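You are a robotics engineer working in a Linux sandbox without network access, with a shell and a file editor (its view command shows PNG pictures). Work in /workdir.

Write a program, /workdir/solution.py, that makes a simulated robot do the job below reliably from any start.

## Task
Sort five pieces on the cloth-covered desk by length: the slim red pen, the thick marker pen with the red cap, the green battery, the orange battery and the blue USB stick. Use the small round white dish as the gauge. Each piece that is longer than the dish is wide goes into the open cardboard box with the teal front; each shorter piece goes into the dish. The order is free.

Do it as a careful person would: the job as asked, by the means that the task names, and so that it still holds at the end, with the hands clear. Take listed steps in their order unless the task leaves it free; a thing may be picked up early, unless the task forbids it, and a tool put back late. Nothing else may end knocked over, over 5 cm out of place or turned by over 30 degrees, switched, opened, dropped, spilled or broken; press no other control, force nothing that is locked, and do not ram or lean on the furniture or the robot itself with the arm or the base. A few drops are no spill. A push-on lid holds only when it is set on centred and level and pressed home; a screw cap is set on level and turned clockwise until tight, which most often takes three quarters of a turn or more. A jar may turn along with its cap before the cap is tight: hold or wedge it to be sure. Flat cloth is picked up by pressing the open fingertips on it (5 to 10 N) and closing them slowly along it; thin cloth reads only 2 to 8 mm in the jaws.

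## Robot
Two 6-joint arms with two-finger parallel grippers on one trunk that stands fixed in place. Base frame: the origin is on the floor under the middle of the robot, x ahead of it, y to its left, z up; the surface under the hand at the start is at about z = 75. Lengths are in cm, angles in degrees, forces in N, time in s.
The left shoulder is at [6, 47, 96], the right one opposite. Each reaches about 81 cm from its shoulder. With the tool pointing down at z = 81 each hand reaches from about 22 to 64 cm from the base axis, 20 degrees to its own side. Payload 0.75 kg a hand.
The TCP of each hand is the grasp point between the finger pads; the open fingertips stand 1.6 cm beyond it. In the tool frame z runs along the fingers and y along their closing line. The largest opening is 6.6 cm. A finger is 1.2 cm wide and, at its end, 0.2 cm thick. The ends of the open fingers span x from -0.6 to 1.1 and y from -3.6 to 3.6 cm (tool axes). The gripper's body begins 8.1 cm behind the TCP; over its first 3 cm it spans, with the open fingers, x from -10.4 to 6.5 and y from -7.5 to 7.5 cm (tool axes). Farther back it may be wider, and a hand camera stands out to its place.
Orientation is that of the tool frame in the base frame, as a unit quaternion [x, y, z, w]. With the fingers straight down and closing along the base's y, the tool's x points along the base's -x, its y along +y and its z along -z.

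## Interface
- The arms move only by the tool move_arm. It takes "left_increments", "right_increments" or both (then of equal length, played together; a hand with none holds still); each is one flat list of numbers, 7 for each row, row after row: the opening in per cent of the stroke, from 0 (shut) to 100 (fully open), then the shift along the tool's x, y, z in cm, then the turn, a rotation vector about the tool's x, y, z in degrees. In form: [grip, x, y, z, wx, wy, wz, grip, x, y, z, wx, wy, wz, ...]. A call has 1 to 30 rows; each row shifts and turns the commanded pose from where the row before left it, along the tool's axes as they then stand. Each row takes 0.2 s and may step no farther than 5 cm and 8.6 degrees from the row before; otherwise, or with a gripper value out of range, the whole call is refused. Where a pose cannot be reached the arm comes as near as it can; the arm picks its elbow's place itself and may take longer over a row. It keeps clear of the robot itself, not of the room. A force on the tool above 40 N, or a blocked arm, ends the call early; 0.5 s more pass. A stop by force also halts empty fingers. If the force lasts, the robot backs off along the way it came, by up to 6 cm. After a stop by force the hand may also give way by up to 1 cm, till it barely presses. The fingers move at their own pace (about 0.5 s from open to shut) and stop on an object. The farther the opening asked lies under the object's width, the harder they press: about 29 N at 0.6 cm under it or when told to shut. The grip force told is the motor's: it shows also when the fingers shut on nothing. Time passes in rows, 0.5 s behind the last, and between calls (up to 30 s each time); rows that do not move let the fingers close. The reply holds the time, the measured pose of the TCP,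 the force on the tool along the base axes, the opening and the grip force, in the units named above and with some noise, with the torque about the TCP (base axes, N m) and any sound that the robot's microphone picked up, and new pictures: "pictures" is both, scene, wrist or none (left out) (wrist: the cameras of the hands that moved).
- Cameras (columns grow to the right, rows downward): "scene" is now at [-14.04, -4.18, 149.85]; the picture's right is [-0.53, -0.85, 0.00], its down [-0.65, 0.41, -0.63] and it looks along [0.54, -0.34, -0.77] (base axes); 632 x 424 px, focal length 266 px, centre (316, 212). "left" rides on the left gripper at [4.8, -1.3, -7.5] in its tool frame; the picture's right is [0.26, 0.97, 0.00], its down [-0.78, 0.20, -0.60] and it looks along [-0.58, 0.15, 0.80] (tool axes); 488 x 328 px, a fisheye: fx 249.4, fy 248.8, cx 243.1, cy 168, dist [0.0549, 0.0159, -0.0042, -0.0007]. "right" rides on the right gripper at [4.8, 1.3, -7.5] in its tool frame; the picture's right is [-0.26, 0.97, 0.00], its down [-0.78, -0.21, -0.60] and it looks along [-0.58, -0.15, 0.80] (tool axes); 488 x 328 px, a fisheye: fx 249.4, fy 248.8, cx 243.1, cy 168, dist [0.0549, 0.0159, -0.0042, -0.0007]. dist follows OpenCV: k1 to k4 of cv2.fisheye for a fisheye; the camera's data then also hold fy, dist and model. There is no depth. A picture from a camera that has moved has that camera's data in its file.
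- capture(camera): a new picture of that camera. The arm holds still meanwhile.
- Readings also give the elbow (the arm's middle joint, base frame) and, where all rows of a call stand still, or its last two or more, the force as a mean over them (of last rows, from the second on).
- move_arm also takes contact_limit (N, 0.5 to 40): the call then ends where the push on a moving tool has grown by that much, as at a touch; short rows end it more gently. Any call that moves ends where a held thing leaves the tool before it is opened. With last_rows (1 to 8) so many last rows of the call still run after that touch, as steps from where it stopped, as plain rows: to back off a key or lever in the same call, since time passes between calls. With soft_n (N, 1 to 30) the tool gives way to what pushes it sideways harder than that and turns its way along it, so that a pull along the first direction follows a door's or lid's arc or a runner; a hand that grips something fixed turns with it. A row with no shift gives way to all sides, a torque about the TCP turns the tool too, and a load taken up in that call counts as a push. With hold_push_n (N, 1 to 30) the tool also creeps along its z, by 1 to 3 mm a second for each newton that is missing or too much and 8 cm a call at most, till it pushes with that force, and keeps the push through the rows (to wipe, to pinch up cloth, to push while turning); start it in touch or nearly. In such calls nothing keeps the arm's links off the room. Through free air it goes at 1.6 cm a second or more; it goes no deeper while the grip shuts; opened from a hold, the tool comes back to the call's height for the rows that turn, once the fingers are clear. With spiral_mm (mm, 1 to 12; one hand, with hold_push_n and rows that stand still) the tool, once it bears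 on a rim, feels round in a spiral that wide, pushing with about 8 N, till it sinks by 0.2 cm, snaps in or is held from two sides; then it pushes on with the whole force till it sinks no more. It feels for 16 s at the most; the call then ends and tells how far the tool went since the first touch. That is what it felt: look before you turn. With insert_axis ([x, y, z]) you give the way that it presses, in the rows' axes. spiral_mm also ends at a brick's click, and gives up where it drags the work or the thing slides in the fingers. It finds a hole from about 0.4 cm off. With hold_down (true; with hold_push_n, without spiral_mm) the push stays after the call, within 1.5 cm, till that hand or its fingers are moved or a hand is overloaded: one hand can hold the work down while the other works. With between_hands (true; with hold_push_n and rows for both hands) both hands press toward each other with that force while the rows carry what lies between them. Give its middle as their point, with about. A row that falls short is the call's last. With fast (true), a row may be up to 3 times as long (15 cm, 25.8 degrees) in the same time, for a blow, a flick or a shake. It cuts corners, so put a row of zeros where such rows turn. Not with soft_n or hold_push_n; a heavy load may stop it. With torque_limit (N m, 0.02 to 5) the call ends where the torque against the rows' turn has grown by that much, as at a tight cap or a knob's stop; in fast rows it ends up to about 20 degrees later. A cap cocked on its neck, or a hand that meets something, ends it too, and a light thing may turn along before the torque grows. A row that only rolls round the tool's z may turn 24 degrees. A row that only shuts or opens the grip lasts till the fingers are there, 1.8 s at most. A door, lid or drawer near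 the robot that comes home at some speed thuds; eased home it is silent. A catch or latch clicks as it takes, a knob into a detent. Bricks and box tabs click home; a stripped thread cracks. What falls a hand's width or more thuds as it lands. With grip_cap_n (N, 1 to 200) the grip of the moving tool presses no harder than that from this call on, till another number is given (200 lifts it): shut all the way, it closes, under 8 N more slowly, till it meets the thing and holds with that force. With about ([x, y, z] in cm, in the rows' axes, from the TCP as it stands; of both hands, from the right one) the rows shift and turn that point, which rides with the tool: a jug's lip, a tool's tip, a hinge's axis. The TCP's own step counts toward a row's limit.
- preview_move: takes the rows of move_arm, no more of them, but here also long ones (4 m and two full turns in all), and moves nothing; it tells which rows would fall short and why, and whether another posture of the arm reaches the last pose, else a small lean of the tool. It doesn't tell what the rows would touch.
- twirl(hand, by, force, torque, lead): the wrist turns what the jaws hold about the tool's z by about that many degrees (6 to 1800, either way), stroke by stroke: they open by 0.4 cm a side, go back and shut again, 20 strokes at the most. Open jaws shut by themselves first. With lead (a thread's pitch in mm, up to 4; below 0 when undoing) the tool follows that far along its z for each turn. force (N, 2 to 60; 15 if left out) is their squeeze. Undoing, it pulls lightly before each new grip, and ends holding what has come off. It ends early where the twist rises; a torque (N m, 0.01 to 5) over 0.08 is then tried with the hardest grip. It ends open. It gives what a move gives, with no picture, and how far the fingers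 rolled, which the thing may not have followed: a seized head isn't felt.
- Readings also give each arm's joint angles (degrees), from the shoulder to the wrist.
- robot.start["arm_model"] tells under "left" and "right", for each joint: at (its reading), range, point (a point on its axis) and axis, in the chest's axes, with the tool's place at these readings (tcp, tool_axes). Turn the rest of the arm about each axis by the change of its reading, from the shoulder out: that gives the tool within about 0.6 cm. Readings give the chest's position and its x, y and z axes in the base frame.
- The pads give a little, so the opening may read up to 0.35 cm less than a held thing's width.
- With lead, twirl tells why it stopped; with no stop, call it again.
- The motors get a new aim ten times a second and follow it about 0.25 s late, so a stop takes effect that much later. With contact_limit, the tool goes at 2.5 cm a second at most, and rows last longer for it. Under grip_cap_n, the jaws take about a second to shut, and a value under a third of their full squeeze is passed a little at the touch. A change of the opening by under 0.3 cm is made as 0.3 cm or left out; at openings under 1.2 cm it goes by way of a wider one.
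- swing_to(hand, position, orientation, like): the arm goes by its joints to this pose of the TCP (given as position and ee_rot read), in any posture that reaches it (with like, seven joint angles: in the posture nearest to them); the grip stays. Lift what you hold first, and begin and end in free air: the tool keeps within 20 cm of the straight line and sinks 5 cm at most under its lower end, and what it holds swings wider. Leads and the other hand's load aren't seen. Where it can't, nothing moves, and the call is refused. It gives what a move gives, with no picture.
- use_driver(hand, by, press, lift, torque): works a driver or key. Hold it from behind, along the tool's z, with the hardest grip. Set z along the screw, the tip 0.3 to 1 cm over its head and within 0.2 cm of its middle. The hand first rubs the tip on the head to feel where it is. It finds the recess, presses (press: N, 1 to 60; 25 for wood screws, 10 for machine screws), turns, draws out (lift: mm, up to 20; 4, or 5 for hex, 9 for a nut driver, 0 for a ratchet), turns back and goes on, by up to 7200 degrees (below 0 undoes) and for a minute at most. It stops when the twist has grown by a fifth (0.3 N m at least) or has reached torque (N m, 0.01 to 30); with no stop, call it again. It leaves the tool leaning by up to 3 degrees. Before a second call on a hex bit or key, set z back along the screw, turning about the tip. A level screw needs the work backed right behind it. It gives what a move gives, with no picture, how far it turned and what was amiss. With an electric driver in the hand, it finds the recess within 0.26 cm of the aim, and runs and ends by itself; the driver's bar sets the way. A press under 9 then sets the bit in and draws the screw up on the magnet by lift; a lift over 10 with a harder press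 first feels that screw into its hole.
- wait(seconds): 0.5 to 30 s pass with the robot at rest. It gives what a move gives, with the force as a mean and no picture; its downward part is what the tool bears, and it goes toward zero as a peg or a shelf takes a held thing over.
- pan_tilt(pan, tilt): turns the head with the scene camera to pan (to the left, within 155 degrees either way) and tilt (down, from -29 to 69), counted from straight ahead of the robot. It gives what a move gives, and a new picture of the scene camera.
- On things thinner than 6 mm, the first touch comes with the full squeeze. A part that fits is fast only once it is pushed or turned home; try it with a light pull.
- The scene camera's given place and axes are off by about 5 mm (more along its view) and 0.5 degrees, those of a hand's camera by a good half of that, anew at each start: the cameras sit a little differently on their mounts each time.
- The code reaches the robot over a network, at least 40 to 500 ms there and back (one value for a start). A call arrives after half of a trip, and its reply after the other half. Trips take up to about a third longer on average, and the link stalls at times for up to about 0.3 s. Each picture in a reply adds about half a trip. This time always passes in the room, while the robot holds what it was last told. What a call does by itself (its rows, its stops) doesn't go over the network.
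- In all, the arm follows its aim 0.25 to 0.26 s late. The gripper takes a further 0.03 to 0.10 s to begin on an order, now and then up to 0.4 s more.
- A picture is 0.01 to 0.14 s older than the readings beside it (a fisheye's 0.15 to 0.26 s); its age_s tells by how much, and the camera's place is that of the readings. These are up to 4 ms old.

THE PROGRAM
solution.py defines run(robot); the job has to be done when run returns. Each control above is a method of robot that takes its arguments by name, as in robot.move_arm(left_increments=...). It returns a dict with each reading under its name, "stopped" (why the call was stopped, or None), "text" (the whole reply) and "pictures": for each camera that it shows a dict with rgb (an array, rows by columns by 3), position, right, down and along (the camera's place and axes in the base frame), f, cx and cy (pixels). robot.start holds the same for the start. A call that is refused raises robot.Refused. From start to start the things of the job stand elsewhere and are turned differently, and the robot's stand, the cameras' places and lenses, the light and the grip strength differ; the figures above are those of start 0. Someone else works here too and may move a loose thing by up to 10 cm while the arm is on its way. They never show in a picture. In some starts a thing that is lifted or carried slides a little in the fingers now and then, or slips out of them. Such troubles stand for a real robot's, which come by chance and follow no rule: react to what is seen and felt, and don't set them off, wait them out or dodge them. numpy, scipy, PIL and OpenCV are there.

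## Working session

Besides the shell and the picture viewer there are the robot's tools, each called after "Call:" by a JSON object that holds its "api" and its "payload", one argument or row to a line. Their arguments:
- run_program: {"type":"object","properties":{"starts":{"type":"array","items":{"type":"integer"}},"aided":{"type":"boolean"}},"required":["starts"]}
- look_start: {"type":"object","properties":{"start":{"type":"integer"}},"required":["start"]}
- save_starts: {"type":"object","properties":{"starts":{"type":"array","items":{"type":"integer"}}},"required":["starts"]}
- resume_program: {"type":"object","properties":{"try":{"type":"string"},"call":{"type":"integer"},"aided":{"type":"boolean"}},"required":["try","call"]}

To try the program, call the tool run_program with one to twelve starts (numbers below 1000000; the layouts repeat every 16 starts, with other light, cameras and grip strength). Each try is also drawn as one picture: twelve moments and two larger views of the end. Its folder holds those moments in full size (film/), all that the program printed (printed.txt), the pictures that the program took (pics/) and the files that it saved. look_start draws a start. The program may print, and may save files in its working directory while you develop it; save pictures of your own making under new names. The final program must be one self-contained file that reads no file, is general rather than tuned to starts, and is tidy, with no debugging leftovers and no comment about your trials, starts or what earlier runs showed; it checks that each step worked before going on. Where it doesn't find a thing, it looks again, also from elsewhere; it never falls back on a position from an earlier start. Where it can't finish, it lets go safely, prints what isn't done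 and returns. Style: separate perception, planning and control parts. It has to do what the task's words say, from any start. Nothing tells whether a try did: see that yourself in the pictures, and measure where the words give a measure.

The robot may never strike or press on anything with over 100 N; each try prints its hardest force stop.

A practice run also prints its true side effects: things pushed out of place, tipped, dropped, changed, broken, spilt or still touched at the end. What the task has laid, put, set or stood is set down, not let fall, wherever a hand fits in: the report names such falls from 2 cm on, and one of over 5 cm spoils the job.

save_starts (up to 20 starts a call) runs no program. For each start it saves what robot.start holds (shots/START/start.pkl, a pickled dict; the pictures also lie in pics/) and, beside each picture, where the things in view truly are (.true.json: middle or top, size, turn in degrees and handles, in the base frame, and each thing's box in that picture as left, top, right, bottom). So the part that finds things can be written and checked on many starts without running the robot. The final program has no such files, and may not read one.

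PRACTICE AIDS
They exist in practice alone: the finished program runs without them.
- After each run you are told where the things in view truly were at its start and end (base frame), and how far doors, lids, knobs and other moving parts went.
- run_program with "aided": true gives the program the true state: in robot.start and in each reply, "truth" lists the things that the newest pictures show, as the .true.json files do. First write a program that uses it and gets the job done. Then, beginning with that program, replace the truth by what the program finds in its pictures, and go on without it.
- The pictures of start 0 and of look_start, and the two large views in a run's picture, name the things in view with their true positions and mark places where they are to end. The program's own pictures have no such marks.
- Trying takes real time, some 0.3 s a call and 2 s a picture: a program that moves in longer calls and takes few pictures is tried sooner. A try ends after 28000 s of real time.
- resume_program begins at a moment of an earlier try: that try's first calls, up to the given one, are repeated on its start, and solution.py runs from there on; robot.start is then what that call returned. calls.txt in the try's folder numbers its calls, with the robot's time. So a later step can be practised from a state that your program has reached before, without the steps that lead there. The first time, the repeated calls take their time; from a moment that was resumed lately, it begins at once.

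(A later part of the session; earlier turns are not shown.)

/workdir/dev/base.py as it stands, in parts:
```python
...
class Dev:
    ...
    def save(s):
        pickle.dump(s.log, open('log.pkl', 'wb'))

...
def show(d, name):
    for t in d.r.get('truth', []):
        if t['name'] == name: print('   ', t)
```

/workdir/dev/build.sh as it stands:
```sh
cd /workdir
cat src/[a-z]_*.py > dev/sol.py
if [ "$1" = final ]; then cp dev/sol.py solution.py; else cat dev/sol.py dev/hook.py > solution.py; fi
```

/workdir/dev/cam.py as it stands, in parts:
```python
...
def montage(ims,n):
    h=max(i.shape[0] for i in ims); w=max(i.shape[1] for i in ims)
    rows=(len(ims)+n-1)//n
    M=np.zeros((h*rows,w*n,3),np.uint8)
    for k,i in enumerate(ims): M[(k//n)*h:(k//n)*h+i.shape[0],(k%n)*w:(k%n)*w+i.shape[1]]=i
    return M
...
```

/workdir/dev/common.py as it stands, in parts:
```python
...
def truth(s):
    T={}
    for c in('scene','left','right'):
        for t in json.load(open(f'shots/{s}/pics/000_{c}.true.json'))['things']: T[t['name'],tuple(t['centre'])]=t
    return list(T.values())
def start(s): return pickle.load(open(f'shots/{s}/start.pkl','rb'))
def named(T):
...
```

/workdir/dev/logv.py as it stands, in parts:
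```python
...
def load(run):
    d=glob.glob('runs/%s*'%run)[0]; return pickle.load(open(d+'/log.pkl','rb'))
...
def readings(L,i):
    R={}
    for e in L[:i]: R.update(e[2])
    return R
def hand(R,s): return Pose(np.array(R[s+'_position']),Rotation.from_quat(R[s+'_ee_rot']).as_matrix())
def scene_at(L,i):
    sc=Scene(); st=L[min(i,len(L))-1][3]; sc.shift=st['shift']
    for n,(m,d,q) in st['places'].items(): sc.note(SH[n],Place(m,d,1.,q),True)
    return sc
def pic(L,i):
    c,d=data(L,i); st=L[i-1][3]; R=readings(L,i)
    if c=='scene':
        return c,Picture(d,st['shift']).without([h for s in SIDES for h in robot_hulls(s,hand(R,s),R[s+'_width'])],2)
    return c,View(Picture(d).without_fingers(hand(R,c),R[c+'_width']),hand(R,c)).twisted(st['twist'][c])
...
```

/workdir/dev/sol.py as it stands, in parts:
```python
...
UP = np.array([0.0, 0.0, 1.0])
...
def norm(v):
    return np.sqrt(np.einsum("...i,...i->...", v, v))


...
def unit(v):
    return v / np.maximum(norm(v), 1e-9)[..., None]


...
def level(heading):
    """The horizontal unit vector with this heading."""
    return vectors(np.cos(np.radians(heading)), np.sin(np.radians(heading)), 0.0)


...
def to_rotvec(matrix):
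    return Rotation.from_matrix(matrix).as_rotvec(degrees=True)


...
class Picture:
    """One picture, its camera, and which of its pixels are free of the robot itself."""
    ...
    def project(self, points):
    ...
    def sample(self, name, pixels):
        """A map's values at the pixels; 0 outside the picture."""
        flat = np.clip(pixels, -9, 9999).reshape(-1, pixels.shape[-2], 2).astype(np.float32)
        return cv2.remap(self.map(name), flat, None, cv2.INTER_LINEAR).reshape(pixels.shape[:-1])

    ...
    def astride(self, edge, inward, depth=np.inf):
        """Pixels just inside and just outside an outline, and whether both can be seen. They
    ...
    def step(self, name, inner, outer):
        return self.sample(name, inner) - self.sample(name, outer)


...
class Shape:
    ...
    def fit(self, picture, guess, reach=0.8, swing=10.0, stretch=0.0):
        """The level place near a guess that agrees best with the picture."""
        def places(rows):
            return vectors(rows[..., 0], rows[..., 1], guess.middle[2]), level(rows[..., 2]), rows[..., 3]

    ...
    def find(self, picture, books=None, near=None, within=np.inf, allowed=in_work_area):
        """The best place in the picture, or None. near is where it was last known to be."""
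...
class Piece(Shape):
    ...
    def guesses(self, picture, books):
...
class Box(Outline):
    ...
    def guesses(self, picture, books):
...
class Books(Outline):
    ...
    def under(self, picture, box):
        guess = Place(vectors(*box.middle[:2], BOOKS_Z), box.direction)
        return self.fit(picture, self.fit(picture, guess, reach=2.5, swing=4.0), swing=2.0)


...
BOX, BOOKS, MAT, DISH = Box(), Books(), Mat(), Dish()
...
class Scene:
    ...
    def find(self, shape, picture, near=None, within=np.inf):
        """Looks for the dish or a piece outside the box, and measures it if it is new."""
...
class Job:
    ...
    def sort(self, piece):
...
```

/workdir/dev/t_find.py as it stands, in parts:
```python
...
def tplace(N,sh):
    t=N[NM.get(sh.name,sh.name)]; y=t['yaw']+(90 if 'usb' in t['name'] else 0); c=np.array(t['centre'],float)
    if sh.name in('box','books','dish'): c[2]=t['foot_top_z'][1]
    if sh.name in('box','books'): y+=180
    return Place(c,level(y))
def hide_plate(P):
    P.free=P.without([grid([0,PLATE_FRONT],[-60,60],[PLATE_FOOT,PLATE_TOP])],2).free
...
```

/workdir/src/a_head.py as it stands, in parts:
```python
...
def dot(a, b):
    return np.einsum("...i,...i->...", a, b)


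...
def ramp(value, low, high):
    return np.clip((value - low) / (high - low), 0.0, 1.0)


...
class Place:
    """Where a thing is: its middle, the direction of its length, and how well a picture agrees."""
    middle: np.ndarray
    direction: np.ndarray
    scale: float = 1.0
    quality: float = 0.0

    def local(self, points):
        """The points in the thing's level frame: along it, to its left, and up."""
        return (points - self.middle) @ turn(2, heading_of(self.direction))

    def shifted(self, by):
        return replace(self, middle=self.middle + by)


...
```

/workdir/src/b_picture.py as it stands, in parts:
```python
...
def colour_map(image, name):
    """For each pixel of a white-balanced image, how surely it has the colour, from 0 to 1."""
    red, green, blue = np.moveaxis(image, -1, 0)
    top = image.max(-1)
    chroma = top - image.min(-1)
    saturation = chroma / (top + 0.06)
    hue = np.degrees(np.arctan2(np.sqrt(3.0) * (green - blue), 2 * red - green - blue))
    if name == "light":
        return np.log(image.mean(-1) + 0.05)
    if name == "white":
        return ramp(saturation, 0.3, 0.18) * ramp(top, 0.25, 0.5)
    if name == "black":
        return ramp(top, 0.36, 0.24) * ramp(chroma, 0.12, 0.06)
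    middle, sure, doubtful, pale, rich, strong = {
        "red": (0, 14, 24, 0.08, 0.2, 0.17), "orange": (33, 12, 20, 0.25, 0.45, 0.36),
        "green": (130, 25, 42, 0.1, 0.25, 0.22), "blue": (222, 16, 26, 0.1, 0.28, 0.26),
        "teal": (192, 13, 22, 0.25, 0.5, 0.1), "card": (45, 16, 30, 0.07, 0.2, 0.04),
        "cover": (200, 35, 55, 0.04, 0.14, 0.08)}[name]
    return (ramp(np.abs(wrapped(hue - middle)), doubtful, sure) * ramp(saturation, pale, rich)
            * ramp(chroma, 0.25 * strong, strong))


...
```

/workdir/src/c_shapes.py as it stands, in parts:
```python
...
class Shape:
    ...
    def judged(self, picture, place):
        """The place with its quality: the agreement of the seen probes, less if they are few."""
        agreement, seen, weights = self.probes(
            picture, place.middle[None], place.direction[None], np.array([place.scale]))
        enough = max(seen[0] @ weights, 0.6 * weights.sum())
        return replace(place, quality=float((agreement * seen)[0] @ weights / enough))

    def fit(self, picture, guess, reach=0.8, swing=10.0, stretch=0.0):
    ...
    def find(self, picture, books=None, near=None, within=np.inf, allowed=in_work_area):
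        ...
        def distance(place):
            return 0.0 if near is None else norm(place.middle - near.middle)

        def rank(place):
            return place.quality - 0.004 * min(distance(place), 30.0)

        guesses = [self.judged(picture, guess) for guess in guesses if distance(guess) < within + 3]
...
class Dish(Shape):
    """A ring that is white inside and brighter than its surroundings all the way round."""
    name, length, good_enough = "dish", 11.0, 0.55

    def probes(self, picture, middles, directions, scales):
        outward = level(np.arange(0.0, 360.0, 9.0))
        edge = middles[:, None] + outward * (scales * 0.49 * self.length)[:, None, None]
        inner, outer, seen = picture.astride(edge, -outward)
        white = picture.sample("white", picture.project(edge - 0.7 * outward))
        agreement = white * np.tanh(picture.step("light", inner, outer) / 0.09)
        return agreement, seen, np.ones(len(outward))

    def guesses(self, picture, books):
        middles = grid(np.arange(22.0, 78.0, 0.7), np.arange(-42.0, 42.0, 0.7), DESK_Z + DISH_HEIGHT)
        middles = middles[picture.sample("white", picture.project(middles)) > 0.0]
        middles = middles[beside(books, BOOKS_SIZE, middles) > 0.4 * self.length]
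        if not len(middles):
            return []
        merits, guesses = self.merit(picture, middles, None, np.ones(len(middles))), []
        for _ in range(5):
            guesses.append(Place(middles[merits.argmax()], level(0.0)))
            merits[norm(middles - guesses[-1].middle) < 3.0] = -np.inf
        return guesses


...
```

View /workdir/v/m.png

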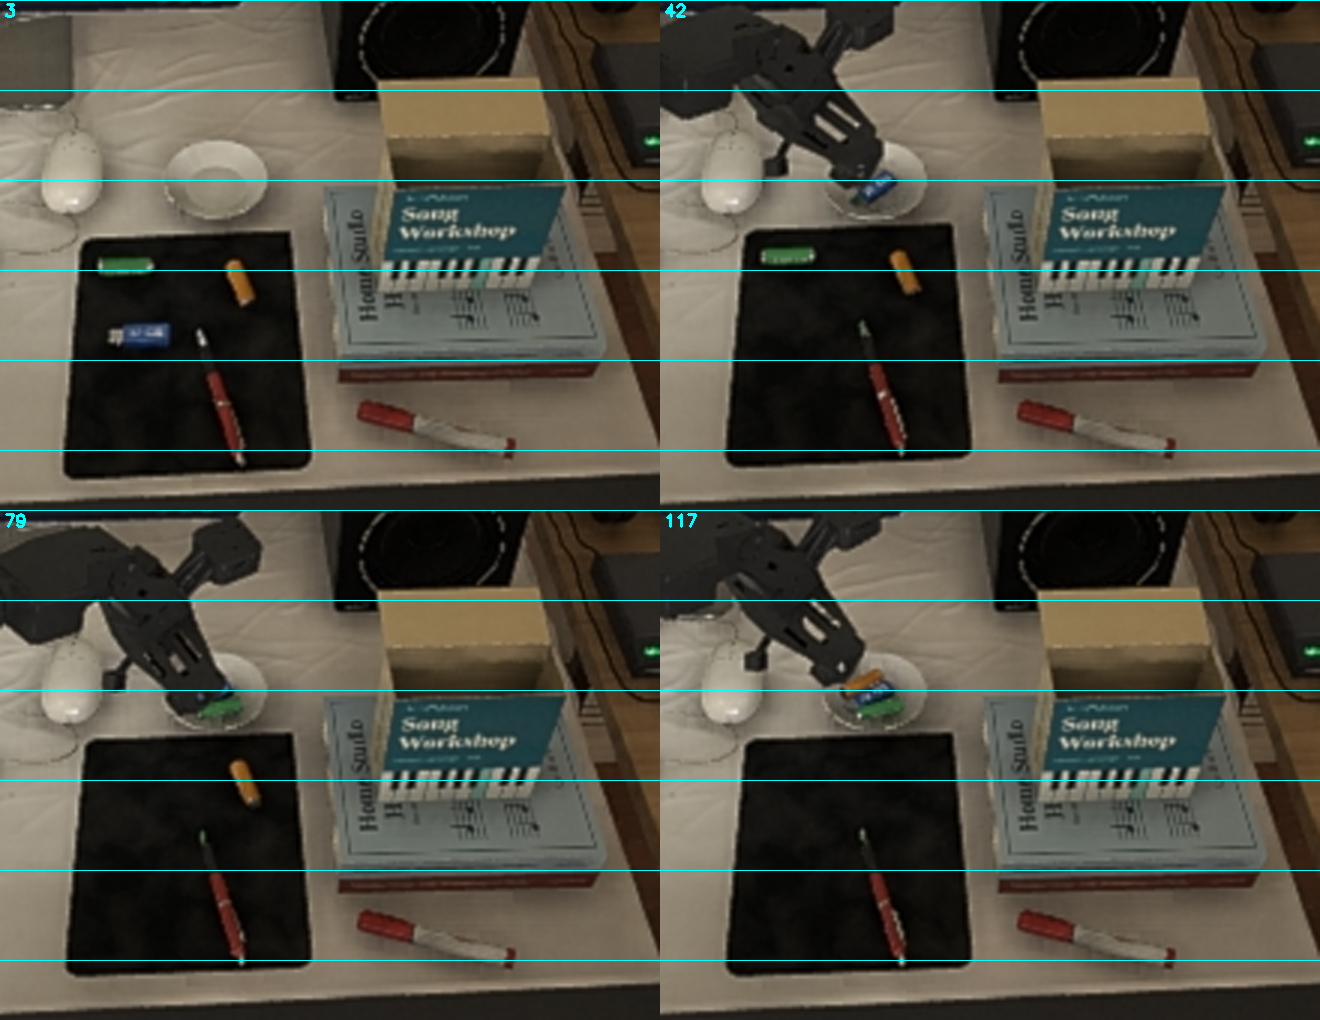

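```bash
cd /workdir; cat > dev/t_read.py <<'E'
from logv import *
L=load(sys.argv[1]); s=sys.argv[2]
for i in range(int(sys.argv[3]),int(sys.argv[4])+1):
    n,k,r,st=L[i-1]; R=readings(L,i); h=hand(R,s); a=st['aim'][s]
    print(i,n[:4],'t%.1f'%R['time_s'],'aim',a[0],'got',h.position,'rot',to_rotvec(h.axes@a[1].T).round(1),'w%.2f'%R[s+'_width'],'F',np.array(R[s+'_ft_force']),'pic' if r.get('pictures') else '',r.get('stopped') or '')
E
python dev/t_read.py 007 left 12 28; echo; python dev/t_read.py 007 left 52 64; echo;  python dev/t_read.py 007 right 151 165
```

```text
12 move t24.6 aim [37.13  7.49 80.3 ] got [36.92  7.29 80.85] rot [-0.1  0.  -0.3] w4.60 F [-7.5  9.7  4.1]  
13 move t25.6 aim [37.13  7.49 80.3 ] got [36.95  7.27 80.81] rot [-0.1  0.  -0.3] w4.60 F [-5.4  7.7  3.4] pic 
14 move t27.0 aim [37.29  7.4  79.66] got [37.09  7.3  80.19] rot [-0.2  0.2 -0.7] w4.60 F [-8.4 10.4  3.6]  
15 move t28.0 aim [37.32  7.33 78.66] got [37.31  7.04 79.42] rot [-0.7 -0.4 -0.2] w4.60 F [0.3 0.6 4.7]  
16 move t29.1 aim [37.22  7.41 77.66] got [37.22  7.19 78.34] rot [-0.4 -0.2  0. ] w4.60 F [-4.1  5.5  3.2]  
17 move t30.1 aim [37.17  7.4  77.36] got [37.2   7.23 77.97] rot [-0.2 -0.2  0.1] w4.60 F [-3.5  2.9  4.8]  
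18 move t31.0 aim [37.13  7.37 77.06] got [37.26  7.16 77.85] rot [-0.6 -0.3  0.1] w4.60 F [ 1.4 -2.3  6.6]  
19 move t32.0 aim [37.06  7.38 76.76] got [37.24  7.17 77.51] rot [-0.6 -0.3  0.1] w4.60 F [1.7 0.2 5.3]  
20 move t33.0 aim [37.    7.39 76.46] got [37.27  7.11 77.28] rot [-0.7 -0.3  0.2] w4.60 F [ 4.5 -3.8  4.3]  
21 move t34.0 aim [36.92  7.43 76.16] got [37.16  7.19 76.93] rot [-0.7 -0.3  0.2] w4.60 F [ 2.9 -4.1  4.8]  
22 move t35.0 aim [36.9   7.43 75.86] got [37.14  7.2  76.75] rot [-0.7 -0.3  0.2] w4.60 F [-2.6  5.1  7.6]  
23 move t36.0 aim [36.9   7.42 75.56] got [37.16  7.2  76.74] rot [-0.7 -0.3  0.2] w4.62 F [-2.8  5.4 12.7]  
24 move t37.0 aim [36.89  7.41 75.26] got [37.18  7.18 76.74] rot [-0.7 -0.5  0.2] w4.65 F [-4.2  8.4 16.7]  
25 move t38.0 aim [36.89  7.41 75.95] got [37.16  7.16 76.74] rot [-0.7 -0.5  0.2] w4.60 F [-5.8  9.8  7.7]  
26 move t39.4 aim [36.89  7.41 75.95] got [36.95  6.97 76.72] rot [-0.8 -0.3  0.1] w1.79 F [ 3.6 -3.4 10.1]  
27 move t41.4 aim [36.89  7.36 89.95] got [36.55  7.59 88.13] rot [1.4 1.2 0.3] w1.79 F [-2.   2.5 -8.5]  
28 move t42.4 aim [36.89  7.36 89.95] got [36.53  7.59 88.22] rot [1.4 1.2 0.3] w1.79 F [-1.8  1.5 -8.5] pic 

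52 move t75.8 aim [46.42 10.38 80.69] got [46.19 10.38 80.91] rot [ 0.1  0.2 -0.3] w4.39 F [-13.   10.5   1.9] pic 
53 move t77.2 aim [46.46 10.22 80.02] got [46.26 10.13 80.39] rot [-0.2 -0.  -0.3] w4.39 F [-10.4   8.    3.2]  
54 move t78.2 aim [46.43 10.04 79.02] got [46.37  9.99 79.31] rot [-0.1  0.2 -0.3] w4.39 F [-15.6  14.    2.1]  
55 move t79.2 aim [46.34  9.78 78.02] got [46.31  9.83 78.38] rot [ 0.   0.2 -0.1] w4.39 F [-11.1   9.3   4.6]  
56 move t80.2 aim [46.28  9.64 77.72] got [46.24  9.72 78.13] rot [ 0.2  0.3 -0.2] w4.39 F [-12.6  10.8   5.2]  
57 move t81.3 aim [46.26  9.53 77.42] got [46.14  9.6  77.71] rot [ 0.2  0.4 -0.3] w4.39 F [-15.6  12.6   4.4]  
58 move t82.3 aim [46.3   9.43 77.12] got [46.14  9.5  77.31] rot [ 0.2  0.4 -0.3] w4.39 F [-14.8  13.8   5.3]  
59 move t83.3 aim [46.34  9.32 76.82] got [46.17  9.4  76.99] rot [ 0.2  0.4 -0.3] w4.39 F [-15.2  13.1   5.1]  
60 move t84.3 aim [46.37  9.23 76.52] got [46.34  9.25 76.9 ] rot [ 0.2  0.3 -0.2] w4.39 F [-16.5  14.2   5.1]  
61 move t85.5 aim [46.28  9.21 76.22] got [46.46  9.09 76.92] rot [-0.2 -0.1 -0. ] w4.39 F [-4.3  3.5  8.7]  
62 move t86.5 aim [46.29  9.37 76.83] got [46.46  8.99 76.91] rot [-0.6 -0.1 -0. ] w4.37 F [10.9 -9.   0.6]  
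63 move t88.3 aim [46.29  9.37 76.83] got [46.4   9.   76.89] rot [-0.6  0.1 -0.1] w1.31 F [10.6 -9.   1.7]  
64 move t90.3 aim [46.38 12.93 90.37] got [46.13 13.02 88.49] rot [ 0.3  1.3 -0.3] w1.31 F [11.8 -9.7 -4.6]  

151 move t236.7 aim [ 24.63 -21.64  80.42] got [ 24.85 -21.32  80.91] rot [ 0.8 -0.7  0.2] w3.61 F [2.  3.3 7. ] pic 
152 move t238.3 aim [ 24.63 -21.64  80.42] got [ 24.84 -21.35  80.88] rot [ 0.8 -0.7  0.2] w3.61 F [1.  2.3 5.9]  
153 move t239.3 aim [ 24.84 -21.74  79.77] got [ 24.95 -21.4   80.22] rot [ 0.7 -0.8  0.1] w3.61 F [0.5 2.1 7.3]  
154 move t240.3 aim [ 24.92 -21.79  78.77] got [ 25.05 -21.38  79.31] rot [ 0.6 -0.9 -0. ] w3.61 F [-0.4  1.9  6.8]  
155 move t241.3 aim [ 24.94 -21.85  77.77] got [ 25.1  -21.41  78.3 ] rot [ 0.7 -0.4  0.1] w3.61 F [0.8 1.8 7. ]  
156 move t242.3 aim [ 24.93 -21.89  77.47] got [ 25.23 -21.44  78.07] rot [ 0.7 -0.6  0.1] w3.61 F [2.9 2.1 5.5]  
157 move t243.3 aim [ 24.84 -21.92  77.17] got [ 25.17 -21.5   77.74] rot [ 0.7 -0.6  0. ] w3.61 F [3.4 3.4 6.3]  
158 move t244.3 aim [ 24.79 -21.91  76.87] got [ 25.21 -21.5   77.36] rot [ 0.7 -0.7  0. ] w3.61 F [2.3 2.4 6. ]  
159 move t245.3 aim [ 24.71 -21.9   76.57] got [ 25.2  -21.5   77.17] rot [ 0.7 -0.8 -0.1] w3.61 F [3.  3.  6.3]  
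160 move t246.3 aim [ 24.64 -21.89  76.27] got [ 25.15 -21.5   76.95] rot [ 0.7 -0.8 -0.2] w3.61 F [ 4.3  2.7 11.4]  
161 move t247.2 aim [ 24.6  -21.88  75.97] got [ 25.16 -21.5   76.94] rot [ 0.7 -0.8 -0.2] w3.61 F [ 1.9 -3.3 20.8]  
162 move t248.2 aim [ 24.55 -21.87  75.67] got [ 25.19 -21.5   76.92] rot [ 0.8 -0.9 -0.2] w3.56 F [ 1.  -3.5 32.1]  
163 move t249.2 aim [ 24.55 -21.86  76.34] got [ 25.18 -21.51  76.93] rot [ 0.8 -0.9 -0.2] w3.59 F [ 1.7  0.3 10.7]  
164 move t250.6 aim [ 24.55 -21.86  76.34] got [ 25.06 -21.47  76.89] rot [ 0.7 -0.8 -0.1] w1.54 F [2.8 1.6 6.9]  
165 move t252.4 aim [ 24.56 -21.84  90.34] got [ 24.45 -22.01  89.41] rot [-0.9  0.7 -0.2] w1.56 F [ -0.6  -1.6 -10.7]  
```

```bash
cd /workdir; cat > dev/t_dish.py <<'E'
from logv import *
class Dish2(Dish):
    good_enough=0.0
    def probes(self,*a):
        g,s,w=super().probes(*a)
        opp=np.roll(np.where(s>0.5,g,1.0),20,-1)
        return 0.3*g+0.7*np.minimum(g,opp),s,w
class Dish1(Dish): good_enough=0.0
def both(P,books,true,tag):
    o=tag
    for D in (Dish1(),Dish2()):
        F=[D.fit(P,g) for g in D.guesses(P,books)]
        t=[f.quality for f in F if norm((f.middle-true)[:2])<3.5]; f=[f.quality for f in F if norm((f.middle-true)[:2])>=4.5]
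        o+=' | true %.2f false %.2f'%(max(t,default=0),max(f,default=0)); R.setdefault(type(D).__name__,[]).append((max(t,default=0),max(f,default=0)))
    return o
R={}
L=load('007'); true=scene_at(L,117).places[DISH].middle
for i in range(1,len(L)+1):
    if L[i-1][2].get('pictures') and i<215 and i%2:
        c,P=pic(L,i); print(both(P,scene_at(L,117).places[BOOKS],true,'%d %s'%(i,c)))
R={}
for s in range(56):
    st=start(s); N=named(truth(s)); P=Picture(st['pictures']['scene']); hide_plate(P)
    both(P,BOOKS.under(P,BOX.find(P)),tplace(N,DISH).middle,'')
for k,v in R.items(): v=np.array(v); print(k,np.sort(v[:,0])[:12],np.sort(v[:,1])[-12:])
E
python dev/t_dish.py
```

```text
3 scene | true 0.76 false 0.70 | true 0.59 false 0.60
9 left | true 0.69 false 0.56 | true 0.69 false 0.53
13 left | true 0.68 false 0.57 | true 0.68 false 0.57
31 left | true 0.92 false 0.59 | true 0.00 false 0.59
41 left | true 0.97 false 0.57 | true 0.97 false 0.53
45 left | true 0.37 false 0.59 | true 0.00 false 0.55
65 left | true 0.44 false 0.58 | true 0.44 false 0.52
67 scene | true 0.71 false 0.68 | true 0.64 false 0.60
79 scene | true 0.80 false 0.66 | true 0.77 false 0.62
81 left | true 0.00 false 0.72 | true 0.00 false 0.63
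105 left | true 0.88 false 0.47 | true 0.80 false 0.47
117 scene | true 0.71 false 0.64 | true 0.00 false 0.52
121 scene | true 0.68 false 0.63 | true 0.00 false 0.55
123 right | true 0.00 false 0.77 | true 0.00 false 0.75
127 scene | true 0.68 false 0.62 | true 0.00 false 0.57
131 scene | true 0.68 false 0.63 | true 0.00 false 0.57
133 right | true 0.40 false 0.71 | true 0.00 false 0.69
137 scene | true 0.68 false 0.64 | true 0.00 false 0.58
141 scene | true 0.68 false 0.64 | true 0.00 false 0.56
147 right | true 0.66 false 0.73 | true 0.53 false 0.68
151 right | true 0.00 false 0.46 | true 0.00 false 0.46
169 scene | true 0.62 false 0.59 | true 0.00 false 0.48
181 right | true 0.00 false 0.76 | true 0.00 false 0.66
185 scene | true 0.68 false 0.60 | true 0.47 false 0.47
187 right | true 0.39 false 0.67 | true 0.00 false 0.66
191 scene | true 0.68 false 0.60 | true 0.46 false 0.48
195 scene | true 0.68 false 0.60 | true 0.00 false 0.46
197 right | true 0.00 false 0.70 | true 0.00 false 0.68
201 scene | true 0.68 false 0.60 | true 0.47 false 0.47
203 right | true 0.00 false 0.72 | true 0.00 false 0.72
205 scene | true 0.65 false 0.59 | true 0.00 false 0.47
211 left | true 0.00 false 0.64 | true 0.00 false 0.50
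Dish1 [0.64 0.64 0.65 0.66 0.67 0.68 0.69 0.7  0.7  0.7  0.73 0.73] [0.68 0.69 0.69 0.69 0.69 0.69 0.69 0.72 0.72 0.73 0.73 0.75]
Dish2 [0.42 0.43 0.45 0.47 0.48 0.5  0.52 0.53 0.54 0.57 0.57 0.57] [0.57 0.58 0.58 0.59 0.6  0.6  0.6  0.62 0.63 0.63 0.63 0.64]
```

```bash
cd /workdir; cat > dev/t_dish2.py <<'E'
from logv import *
ims=[]
def crop(P,m):
    c=P.project(m); M=np.array([[4,0,100-4*c[0]],[0,4,85-4*c[1]]])
    return cv2.warpAffine(np.clip(P.rgb/P.white*150,0,255).astype(np.uint8),M,(200,170),flags=cv2.INTER_CUBIC)
for s in range(0,56,2):
    st=start(s); N=named(truth(s)); P=Picture(st['pictures']['scene'])
    im=crop(P,tplace(N,DISH).middle); cv2.putText(im,str(s),(4,16),0,.55,(0,255,255),2); ims.append(im)
L=load('007'); true=scene_at(L,117).places[DISH].middle
for i in (3,42,67,79,117,121,205):
    c,P=pic(L,i); ims.append(crop(P,true))
save('v/m.png',montage(ims,7))
E
python dev/t_dish2.py
```

```text
(no output)
```

View /workdir/v/m.png

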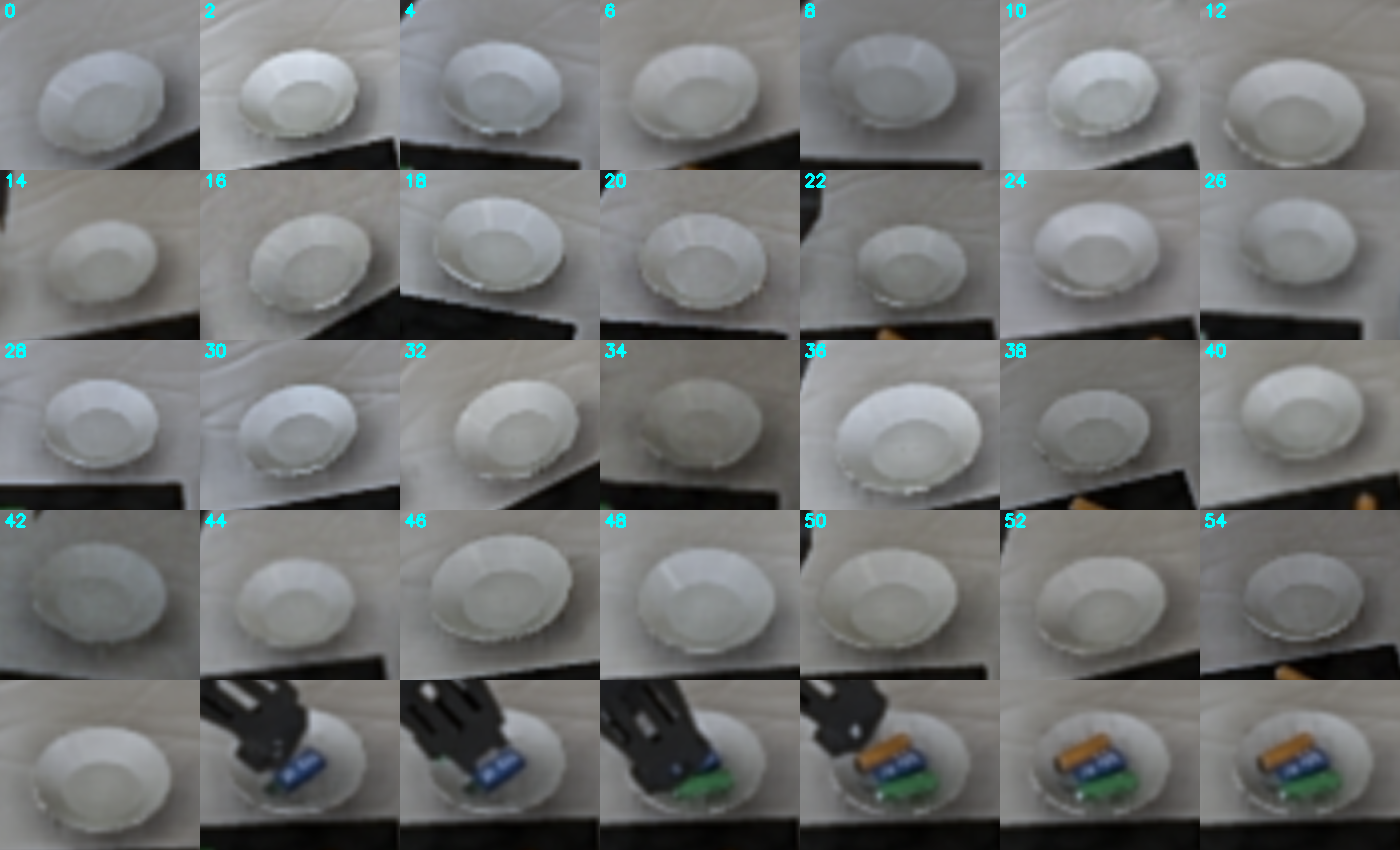

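```bash
cd /workdir; cat > dev/t_dish.py <<'E'
from logv import *
class Dish2(Dish):
    good_enough=0.0
    def __init__(s,eps,neg,tint=0): s.eps,s.neg,s.tint=eps,neg,tint
    def probes(self, picture, middles, directions, scales):
        outward = level(np.arange(0.0, 360.0, 9.0))
        edge = middles[:, None] + outward * (scales * 0.49 * self.length)[:, None, None]
        inner, outer, seen = picture.astride(edge, -outward)
        across = picture.step("light", inner, outer)
        mid=(inner+outer)/2; d=(inner-outer)/2; 
        t=picture.project(edge+0.01*np.cross(UP,outward))-picture.project(edge); t=unit(t)*np.abs(np.cross(unit(t),d))[...,None]
        along = picture.step("light", mid+t, mid-t)
        white = picture.sample("white", picture.project(edge - 0.7 * outward))
        a=(np.where(across>0,1,self.neg)*across**2-along**2)/(across**2+along**2+self.eps**2)
        return white*a, seen, np.ones(len(outward))
class Dish1(Dish): good_enough=0.0
DS=dict(old=Dish1(),a=Dish2(.04,.5),b=Dish2(.025,.6),c=Dish2(.04,0.))
def both(P,books,true,tag):
    o=tag
    for n,D in DS.items():
        F=[D.fit(P,g) for g in D.guesses(P,books)]
        t=[f.quality for f in F if norm((f.middle-true)[:2])<3.5]; f=[f.quality for f in F if norm((f.middle-true)[:2])>=4.5]
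        o+=' | %.2f %.2f'%(max(t,default=0),max(f,default=0)); R.setdefault(n,[]).append((max(t,default=0),max(f,default=0)))
    return o
R={}
import warnings; warnings.simplefilter('ignore')
L=load('007'); true=scene_at(L,117).places[DISH].middle
for i in range(1,len(L)+1):
    if L[i-1][2].get('pictures') and (i<130 or i>200 and i<240):
        c,P=pic(L,i); print(both(P,scene_at(L,117).places[BOOKS],true,'%d %s'%(i,c)))
R={}
for s in range(56):
    st=start(s); N=named(truth(s)); P=Picture(st['pictures']['scene']); hide_plate(P)
    both(P,BOOKS.under(P,BOX.find(P)),tplace(N,DISH).middle,'')
for k,v in R.items(): v=np.array(v); print(k,np.sort(v[:,0])[:12],np.sort(v[:,1])[-12:])
E
python dev/t_dish.py
```

```text
3 scene | 0.76 0.70 | 0.73 0.46 | 0.76 0.51 | 0.71 0.44
4 scene | 0.76 0.71 | 0.73 0.45 | 0.76 0.51 | 0.71 0.44
6 left | 0.86 0.56 | 0.83 0.42 | 0.84 0.47 | 0.83 0.42
9 left | 0.69 0.56 | 0.63 0.35 | 0.64 0.48 | 0.63 0.35
13 left | 0.68 0.57 | 0.62 0.25 | 0.64 0.26 | 0.62 0.22
28 left | 0.00 0.47 | 0.58 0.52 | 0.59 0.48 | 0.58 0.41
30 scene | 0.71 0.68 | 0.68 0.52 | 0.72 0.57 | 0.64 0.50
31 left | 0.92 0.59 | 0.83 0.38 | 0.84 0.48 | 0.83 0.37
41 left | 0.97 0.57 | 0.90 0.48 | 0.92 0.57 | 0.90 0.45
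42 scene | 0.64 0.71 | 0.69 0.56 | 0.72 0.63 | 0.63 0.49
45 left | 0.37 0.59 | 0.92 0.49 | 0.94 0.47 | 0.00 0.45
48 left | 0.00 0.56 | 0.85 0.51 | 0.87 0.55 | 0.85 0.49
52 left | 0.67 0.39 | 0.57 0.37 | 0.59 0.43 | 0.57 0.31
65 left | 0.44 0.58 | 0.41 0.51 | 0.42 0.58 | 0.41 0.44
67 scene | 0.71 0.68 | 0.66 0.54 | 0.67 0.60 | 0.62 0.47
68 left | 0.97 0.49 | 0.88 0.35 | 0.90 0.36 | 0.88 0.18
78 left | 0.00 0.60 | 0.00 0.39 | 0.00 0.41 | 0.00 0.38
79 scene | 0.80 0.66 | 0.60 0.49 | 0.61 0.54 | 0.60 0.43
81 left | 0.00 0.72 | 0.00 0.63 | 0.00 0.69 | 0.00 0.61
84 left | 0.00 0.74 | 0.00 0.53 | 0.00 0.57 | 0.00 0.53
88 left | 0.00 0.43 | 0.00 0.33 | 0.00 0.42 | 0.00 0.29
102 left | 0.00 0.58 | 0.00 0.40 | 0.00 0.49 | 0.00 0.39
104 scene | 0.00 0.63 | 0.00 0.53 | 0.00 0.58 | 0.00 0.48
105 left | 0.88 0.47 | 0.85 0.40 | 0.86 0.42 | 0.85 0.31
116 left | 0.95 0.53 | 0.86 0.40 | 0.89 0.45 | 0.86 0.40
117 scene | 0.71 0.64 | 0.67 0.52 | 0.70 0.57 | 0.62 0.46
120 right | 0.00 0.72 | 0.00 0.44 | 0.00 0.48 | 0.00 0.43
121 scene | 0.68 0.63 | 0.66 0.47 | 0.69 0.53 | 0.59 0.45
123 right | 0.00 0.77 | 0.51 0.62 | 0.57 0.66 | 0.41 0.62
124 scene | 0.00 0.64 | 0.00 0.49 | 0.00 0.55 | 0.00 0.47
126 right | 0.00 0.65 | 0.00 0.44 | 0.00 0.49 | 0.00 0.44
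127 scene | 0.68 0.62 | 0.66 0.45 | 0.69 0.51 | 0.59 0.43
128 scene | 0.69 0.62 | 0.66 0.46 | 0.70 0.52 | 0.60 0.44
201 scene | 0.68 0.60 | 0.66 0.46 | 0.70 0.51 | 0.59 0.44
203 right | 0.00 0.72 | 0.52 0.56 | 0.58 0.60 | 0.42 0.56
205 scene | 0.65 0.59 | 0.66 0.44 | 0.69 0.50 | 0.58 0.43
206 scene | 0.65 0.60 | 0.66 0.46 | 0.69 0.51 | 0.58 0.44
208 left | 0.00 0.55 | 0.80 0.36 | 0.83 0.41 | 0.00 0.34
211 left | 0.00 0.64 | 0.88 0.41 | 0.91 0.50 | 0.00 0.38
215 left | 0.00 0.54 | 0.79 0.50 | 0.82 0.55 | 0.00 0.47
223 scene | 0.00 0.67 | 0.59 0.50 | 0.63 0.50 | 0.48 0.48
226 left | 0.00 0.53 | 0.91 0.39 | 0.93 0.42 | 0.00 0.37
229 left | 0.97 0.51 | 0.92 0.44 | 0.94 0.54 | 0.92 0.43
233 left | 0.91 0.53 | 0.73 0.40 | 0.78 0.48 | 0.73 0.39
old [0.64 0.64 0.65 0.66 0.67 0.68 0.69 0.7  0.7  0.7  0.73 0.73] [0.68 0.69 0.69 0.69 0.69 0.69 0.69 0.72 0.72 0.73 0.73 0.75]
a [0.6  0.64 0.64 0.65 0.65 0.65 0.66 0.66 0.66 0.67 0.68 0.68] [0.45 0.46 0.46 0.46 0.46 0.46 0.47 0.47 0.49 0.5  0.5  0.57]
b [0.64 0.67 0.67 0.68 0.68 0.68 0.68 0.68 0.69 0.69 0.7  0.71] [0.5  0.5  0.5  0.51 0.51 0.51 0.52 0.52 0.53 0.53 0.57 0.62]
c [0.6  0.6  0.61 0.62 0.62 0.62 0.62 0.62 0.63 0.64 0.64 0.65] [0.43 0.43 0.44 0.44 0.44 0.44 0.46 0.46 0.48 0.48 0.49 0.49]
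```

```bash
cd /workdir; cat > dev/t_dish3.py <<'E'
exec(open('dev/t_dish.py').read().split('R={}')[0])
import warnings; warnings.simplefilter('ignore')
D=DS['a']; ims=[]
def tint(P,m):
    out=level(np.arange(0,360,9.)); im=np.log(P.rgb/P.white+.02)
    P._maps['gr']=(im[...,1]-im[...,0]).astype(np.float32);P._maps['br']=(im[...,2]-im[...,0]).astype(np.float32)
    i=P.project(m+4.3*out); o=P.project(m+6.6*out); w=P.sample('white',i)*P.sample('white',o)*P.sample('free',i)*P.sample('free',o)
    return [float((P.step(k,i,o)*w).sum()/(w.sum()+3)) for k in('gr','br')]
def go(P,books,true,tag):
    F=[D.fit(P,g) for g in D.guesses(P,books)]
    t=max([f for f in F if norm((f.middle-true)[:2])<3.5],key=lambda f:f.quality,default=None); f=max([f for f in F if norm((f.middle-true)[:2])>=4.5],key=lambda f:f.quality)
    if t: TT.append(tint(P,t.middle))
    FF.append(tint(P,f.middle))
    if f.quality>0.465:
        c=P.project(f.middle); k=4 if P.dist is None else 1.5; M=np.array([[k,0,120-k*c[0]],[0,k,100-k*c[1]]])
        im=cv2.warpAffine(np.clip(P.rgb/P.white*150*(.6+.4*P.free[...,None]),0,255).astype(np.uint8),M,(240,200),flags=cv2.INTER_CUBIC)
        for p in P.project(f.middle+5.4*level(np.arange(0,360,18.))): cv2.circle(im,tuple(np.int32(M@[*p,1])),1,(255,255,0))
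        cv2.putText(im,'%s %.2f %.0f'%(tag,f.quality,1000*FF[-1][0]),(4,16),0,.55,(0,255,255),2); ims.append(im)
TT=[];FF=[]
L=load('007'); true=scene_at(L,117).places[DISH].middle
for i in range(1,len(L)+1):
    if L[i-1][2].get('pictures') and (i<130 or i>200 and i<240):
        c,P=pic(L,i); go(P,scene_at(L,117).places[BOOKS],true,'%d%s'%(i,c[0]))
print(np.int32(1000*np.array(TT)).T); print(np.int32(1000*np.array(FF)).T);TT=[];FF=[]
for s in range(56):
    st=start(s); N=named(truth(s)); P=Picture(st['pictures']['scene']); hide_plate(P)
    go(P,BOOKS.under(P,BOX.find(P)),tplace(N,DISH).middle,'s%d'%s)
print(np.sort(np.int32(1000*np.array(TT)).T)); print(np.sort(np.int32(1000*np.array(FF)).T))
save('v/m.png',montage(ims,6))
E
python dev/t_dish3.py
```

```text
[[24 24 16 16 27 14 19 16 25 20 25 36 31 10 25 17 32 11 20 30 21 22 22 20 21 20 22 20 22 23 20 26 21 21 23]
 [35 35 33 33 57 16 15 18 55 23 37 64 44 19 28 37 32 18 47 32 37 40 37 37 38 38 37 38 43 48 45 27 43 49 49]]
[[   3    3  -67  -62   -3    6   -6   -2    2    1   15    7    3   11    0   11    2    4   15   21   -5    3    2   12   14    1    3    4    4    9    3    2    4    3    9    3    3    6   -5
     0    0    0    2    4]
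 [  14   13 -111 -111    0    8  -25   -1    8    5   31   17   11   25    8   14    8   14   29   37  -14    5    9   16   22    6    9   12   15   18   10   14   14   13   15   14   15   13  -21
    -3   -5   10    7    8]]
[[16 17 18 18 18 18 19 19 19 19 19 19 19 20 20 20 20 21 21 21 21 21 21 22 22 22 22 22 22 22 22 22 22 22 22 23 23 23 24 24 24 25 25 25 25 25 26 26 27 27 27 27 27 28 29 30]
 [19 22 23 25 26 26 26 27 27 27 27 28 28 28 29 29 29 30 30 31 31 31 31 31 31 32 32 32 33 34 34 35 35 35 35 35 37 37 38 38 38 39 39 39 39 40 40 41 42 43 47 49 49 50 52 52]]
[[-10  -8  -8  -5  -4  -4  -2  -1  -1   0   0   0   1   1   2   2   2   3   3   3   3   4   4   4   5   5   5   6   6   6   6   7   7   7   7   8   8   8   9   9   9  10  10  10  10  10  11  11  11
   12  14  15  15  16  26  31]
 [-49 -10  -9  -7  -6  -5  -4  -2  -2   0   0   3   4   7   7   7   8   9   9  10  10  10  10  11  11  13  13  13  13  14  14  15  15  15  16  16  16  16  16  16  17  17  18  18  19  20  20  20  21
   23  24  27  29  30  34  36]]
```

View /workdir/v/m.png

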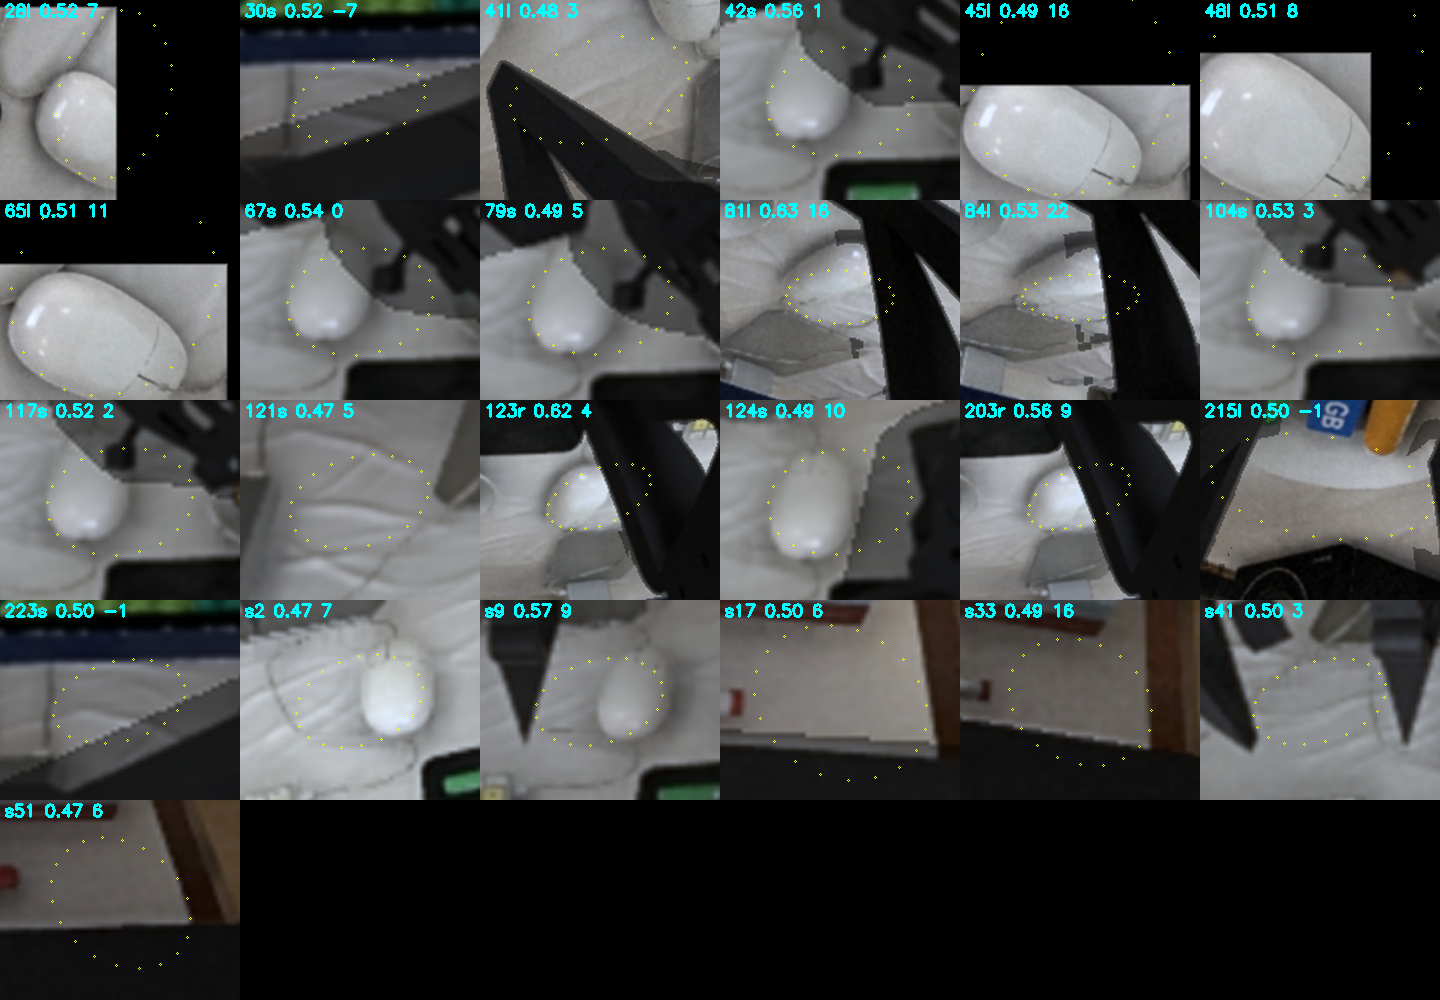

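```bash
cd /workdir; python - <<'E'
import re
def sub(f,a,b):
    s=open(f).read(); assert s.count(a)==1,(f,a,s.count(a)); open(f,'w').write(s.replace(a,b))
sub('src/a_head.py','''    """Where a thing is: its middle, the direction of its length, and how well a picture agrees."""
    middle: np.ndarray
    direction: np.ndarray
    scale: float = 1.0
    quality: float = 0.0
''','''    """Where a thing is: its middle and the direction of its length. quality tells how well a
    picture agrees with that, and seen what share of the thing's outline the picture can show."""
    middle: np.ndarray
    direction: np.ndarray
    scale: float = 1.0
    quality: float = 0.0
    seen: float = 0.0
''')
sub('src/b_picture.py','''    if name == "white":
''','''    if name == "cool":
        return np.log((green + 0.02) / (red + 0.02))
    if name == "white":
''')
sub('src/c_shapes.py','''        enough = max(seen[0] @ weights, 0.6 * weights.sum())
        return replace(place, quality=float((agreement * seen)[0] @ weights / enough))
''','''        share, total = np.average([seen[0], (agreement * seen)[0]], axis=1, weights=weights)
        return replace(place, quality=total / max(share, 0.6), seen=share)
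''')
sub('src/c_shapes.py','''            return place.quality - 0.004 * min(distance(place), 30.0)
''','''            return (place.quality - 0.25) * max(place.seen, 0.6) - 0.004 * min(distance(place), 30.0)
''')
sub('src/c_shapes.py','''    """A ring that is white inside and brighter than its surroundings all the way round."""
    name, length, good_enough = "dish", 11.0, 0.55

    def probes(self, picture, middles, directions, scales):
        outward = level(np.arange(0.0, 360.0, 9.0))
        edge = middles[:, None] + outward * (scales * 0.49 * self.length)[:, None, None]
        inner, outer, seen = picture.astride(edge, -outward)
        white = picture.sample("white", picture.project(edge - 0.7 * outward))
        agreement = white * np.tanh(picture.step("light", inner, outer) / 0.09)
        return agreement, seen, np.ones(len(outward))
''','''    """A ring with a sharp edge, white inside, and of a cooler white than the cloth around it."""
    name, length, good_enough = "dish", 11.0, 0.5

    def probes(self, picture, middles, directions, scales):
        outward = level(np.arange(0.0, 360.0, 9.0))
        edge = middles[:, None] + outward * (scales * 0.49 * self.length)[:, None, None]
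        inner, outer, seen = picture.astride(edge, -outward)
        middle = (inner + outer) / 2
        tangent = unit(np.roll(middle, 1, -2) - np.roll(middle, -1, -2))
        tangent *= np.abs(dot(tangent[..., ::-1] * [1, -1], inner - middle))[..., None]
        across, along = picture.step("light", inner, outer), picture.step("light", middle + tangent, middle - tangent)
        sharp = (np.where(across > 0.0, 1.0, 0.5) * across ** 2 - along ** 2) / (across ** 2 + along ** 2 + 0.035 ** 2)
        wall, cloth = picture.project(edge - 0.9 * outward), picture.project(edge + 1.2 * outward)
        white = picture.sample("white", wall)
        plain = white * seen * picture.sample("white", cloth)
        cooler = (picture.step("cool", wall, cloth) * plain).sum(-1) / (plain.sum(-1) + 2.0)
        return white * sharp * (0.7 + 0.3 * ramp(cooler, 0.004, 0.014))[:, None], seen, np.ones(len(outward))
''')
E
sh dev/build.sh; sed -i 's/^DS=.*/class Dish1(Dish): good_enough=0.0\nDS=dict(new=Dish1())/' dev/t_dish.py; python dev/t_dish.py | paste - - - 
```

```text
3 scene | 0.74 0.43	4 scene | 0.74 0.43	6 left | 0.83 0.34
9 left | 0.63 0.32	13 left | 0.62 0.17	28 left | 0.58 0.36
30 scene | 0.69 0.40	31 left | 0.83 0.32	41 left | 0.90 0.05
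42 scene | 0.69 0.41	45 left | 0.92 0.49	48 left | 0.85 0.42
52 left | 0.58 0.37	65 left | 0.40 0.44	67 scene | 0.66 0.38
68 left | 0.89 0.33	78 left | 0.00 0.34	79 scene | 0.60 0.40
81 left | 0.00 0.65	84 left | 0.00 0.54	88 left | 0.00 0.21
102 left | 0.00 0.43	104 scene | 0.65 0.38	105 left | 0.85 0.39
116 left | 0.87 0.41	117 scene | 0.66 0.39	120 right | 0.00 0.31
121 scene | 0.66 0.40	123 right | 0.52 0.58	124 scene | 0.00 0.45
126 right | 0.00 0.36	127 scene | 0.66 0.38	128 scene | 0.67 0.37
201 scene | 0.67 0.33	203 right | 0.53 0.51	205 scene | 0.66 0.33
206 scene | 0.67 0.34	208 left | 0.00 0.30	211 left | 0.89 0.30
215 left | 0.79 0.37	223 scene | 0.57 0.37	226 left | 0.92 0.31
229 left | 0.93 0.22	233 left | 0.74 0.35	new [0.61 0.65 0.65 0.65 0.66 0.66 0.66 0.66 0.67 0.67 0.68 0.69] [0.42 0.42 0.42 0.43 0.43 0.44 0.44 0.45 0.47 0.49 0.49 0.51]
```

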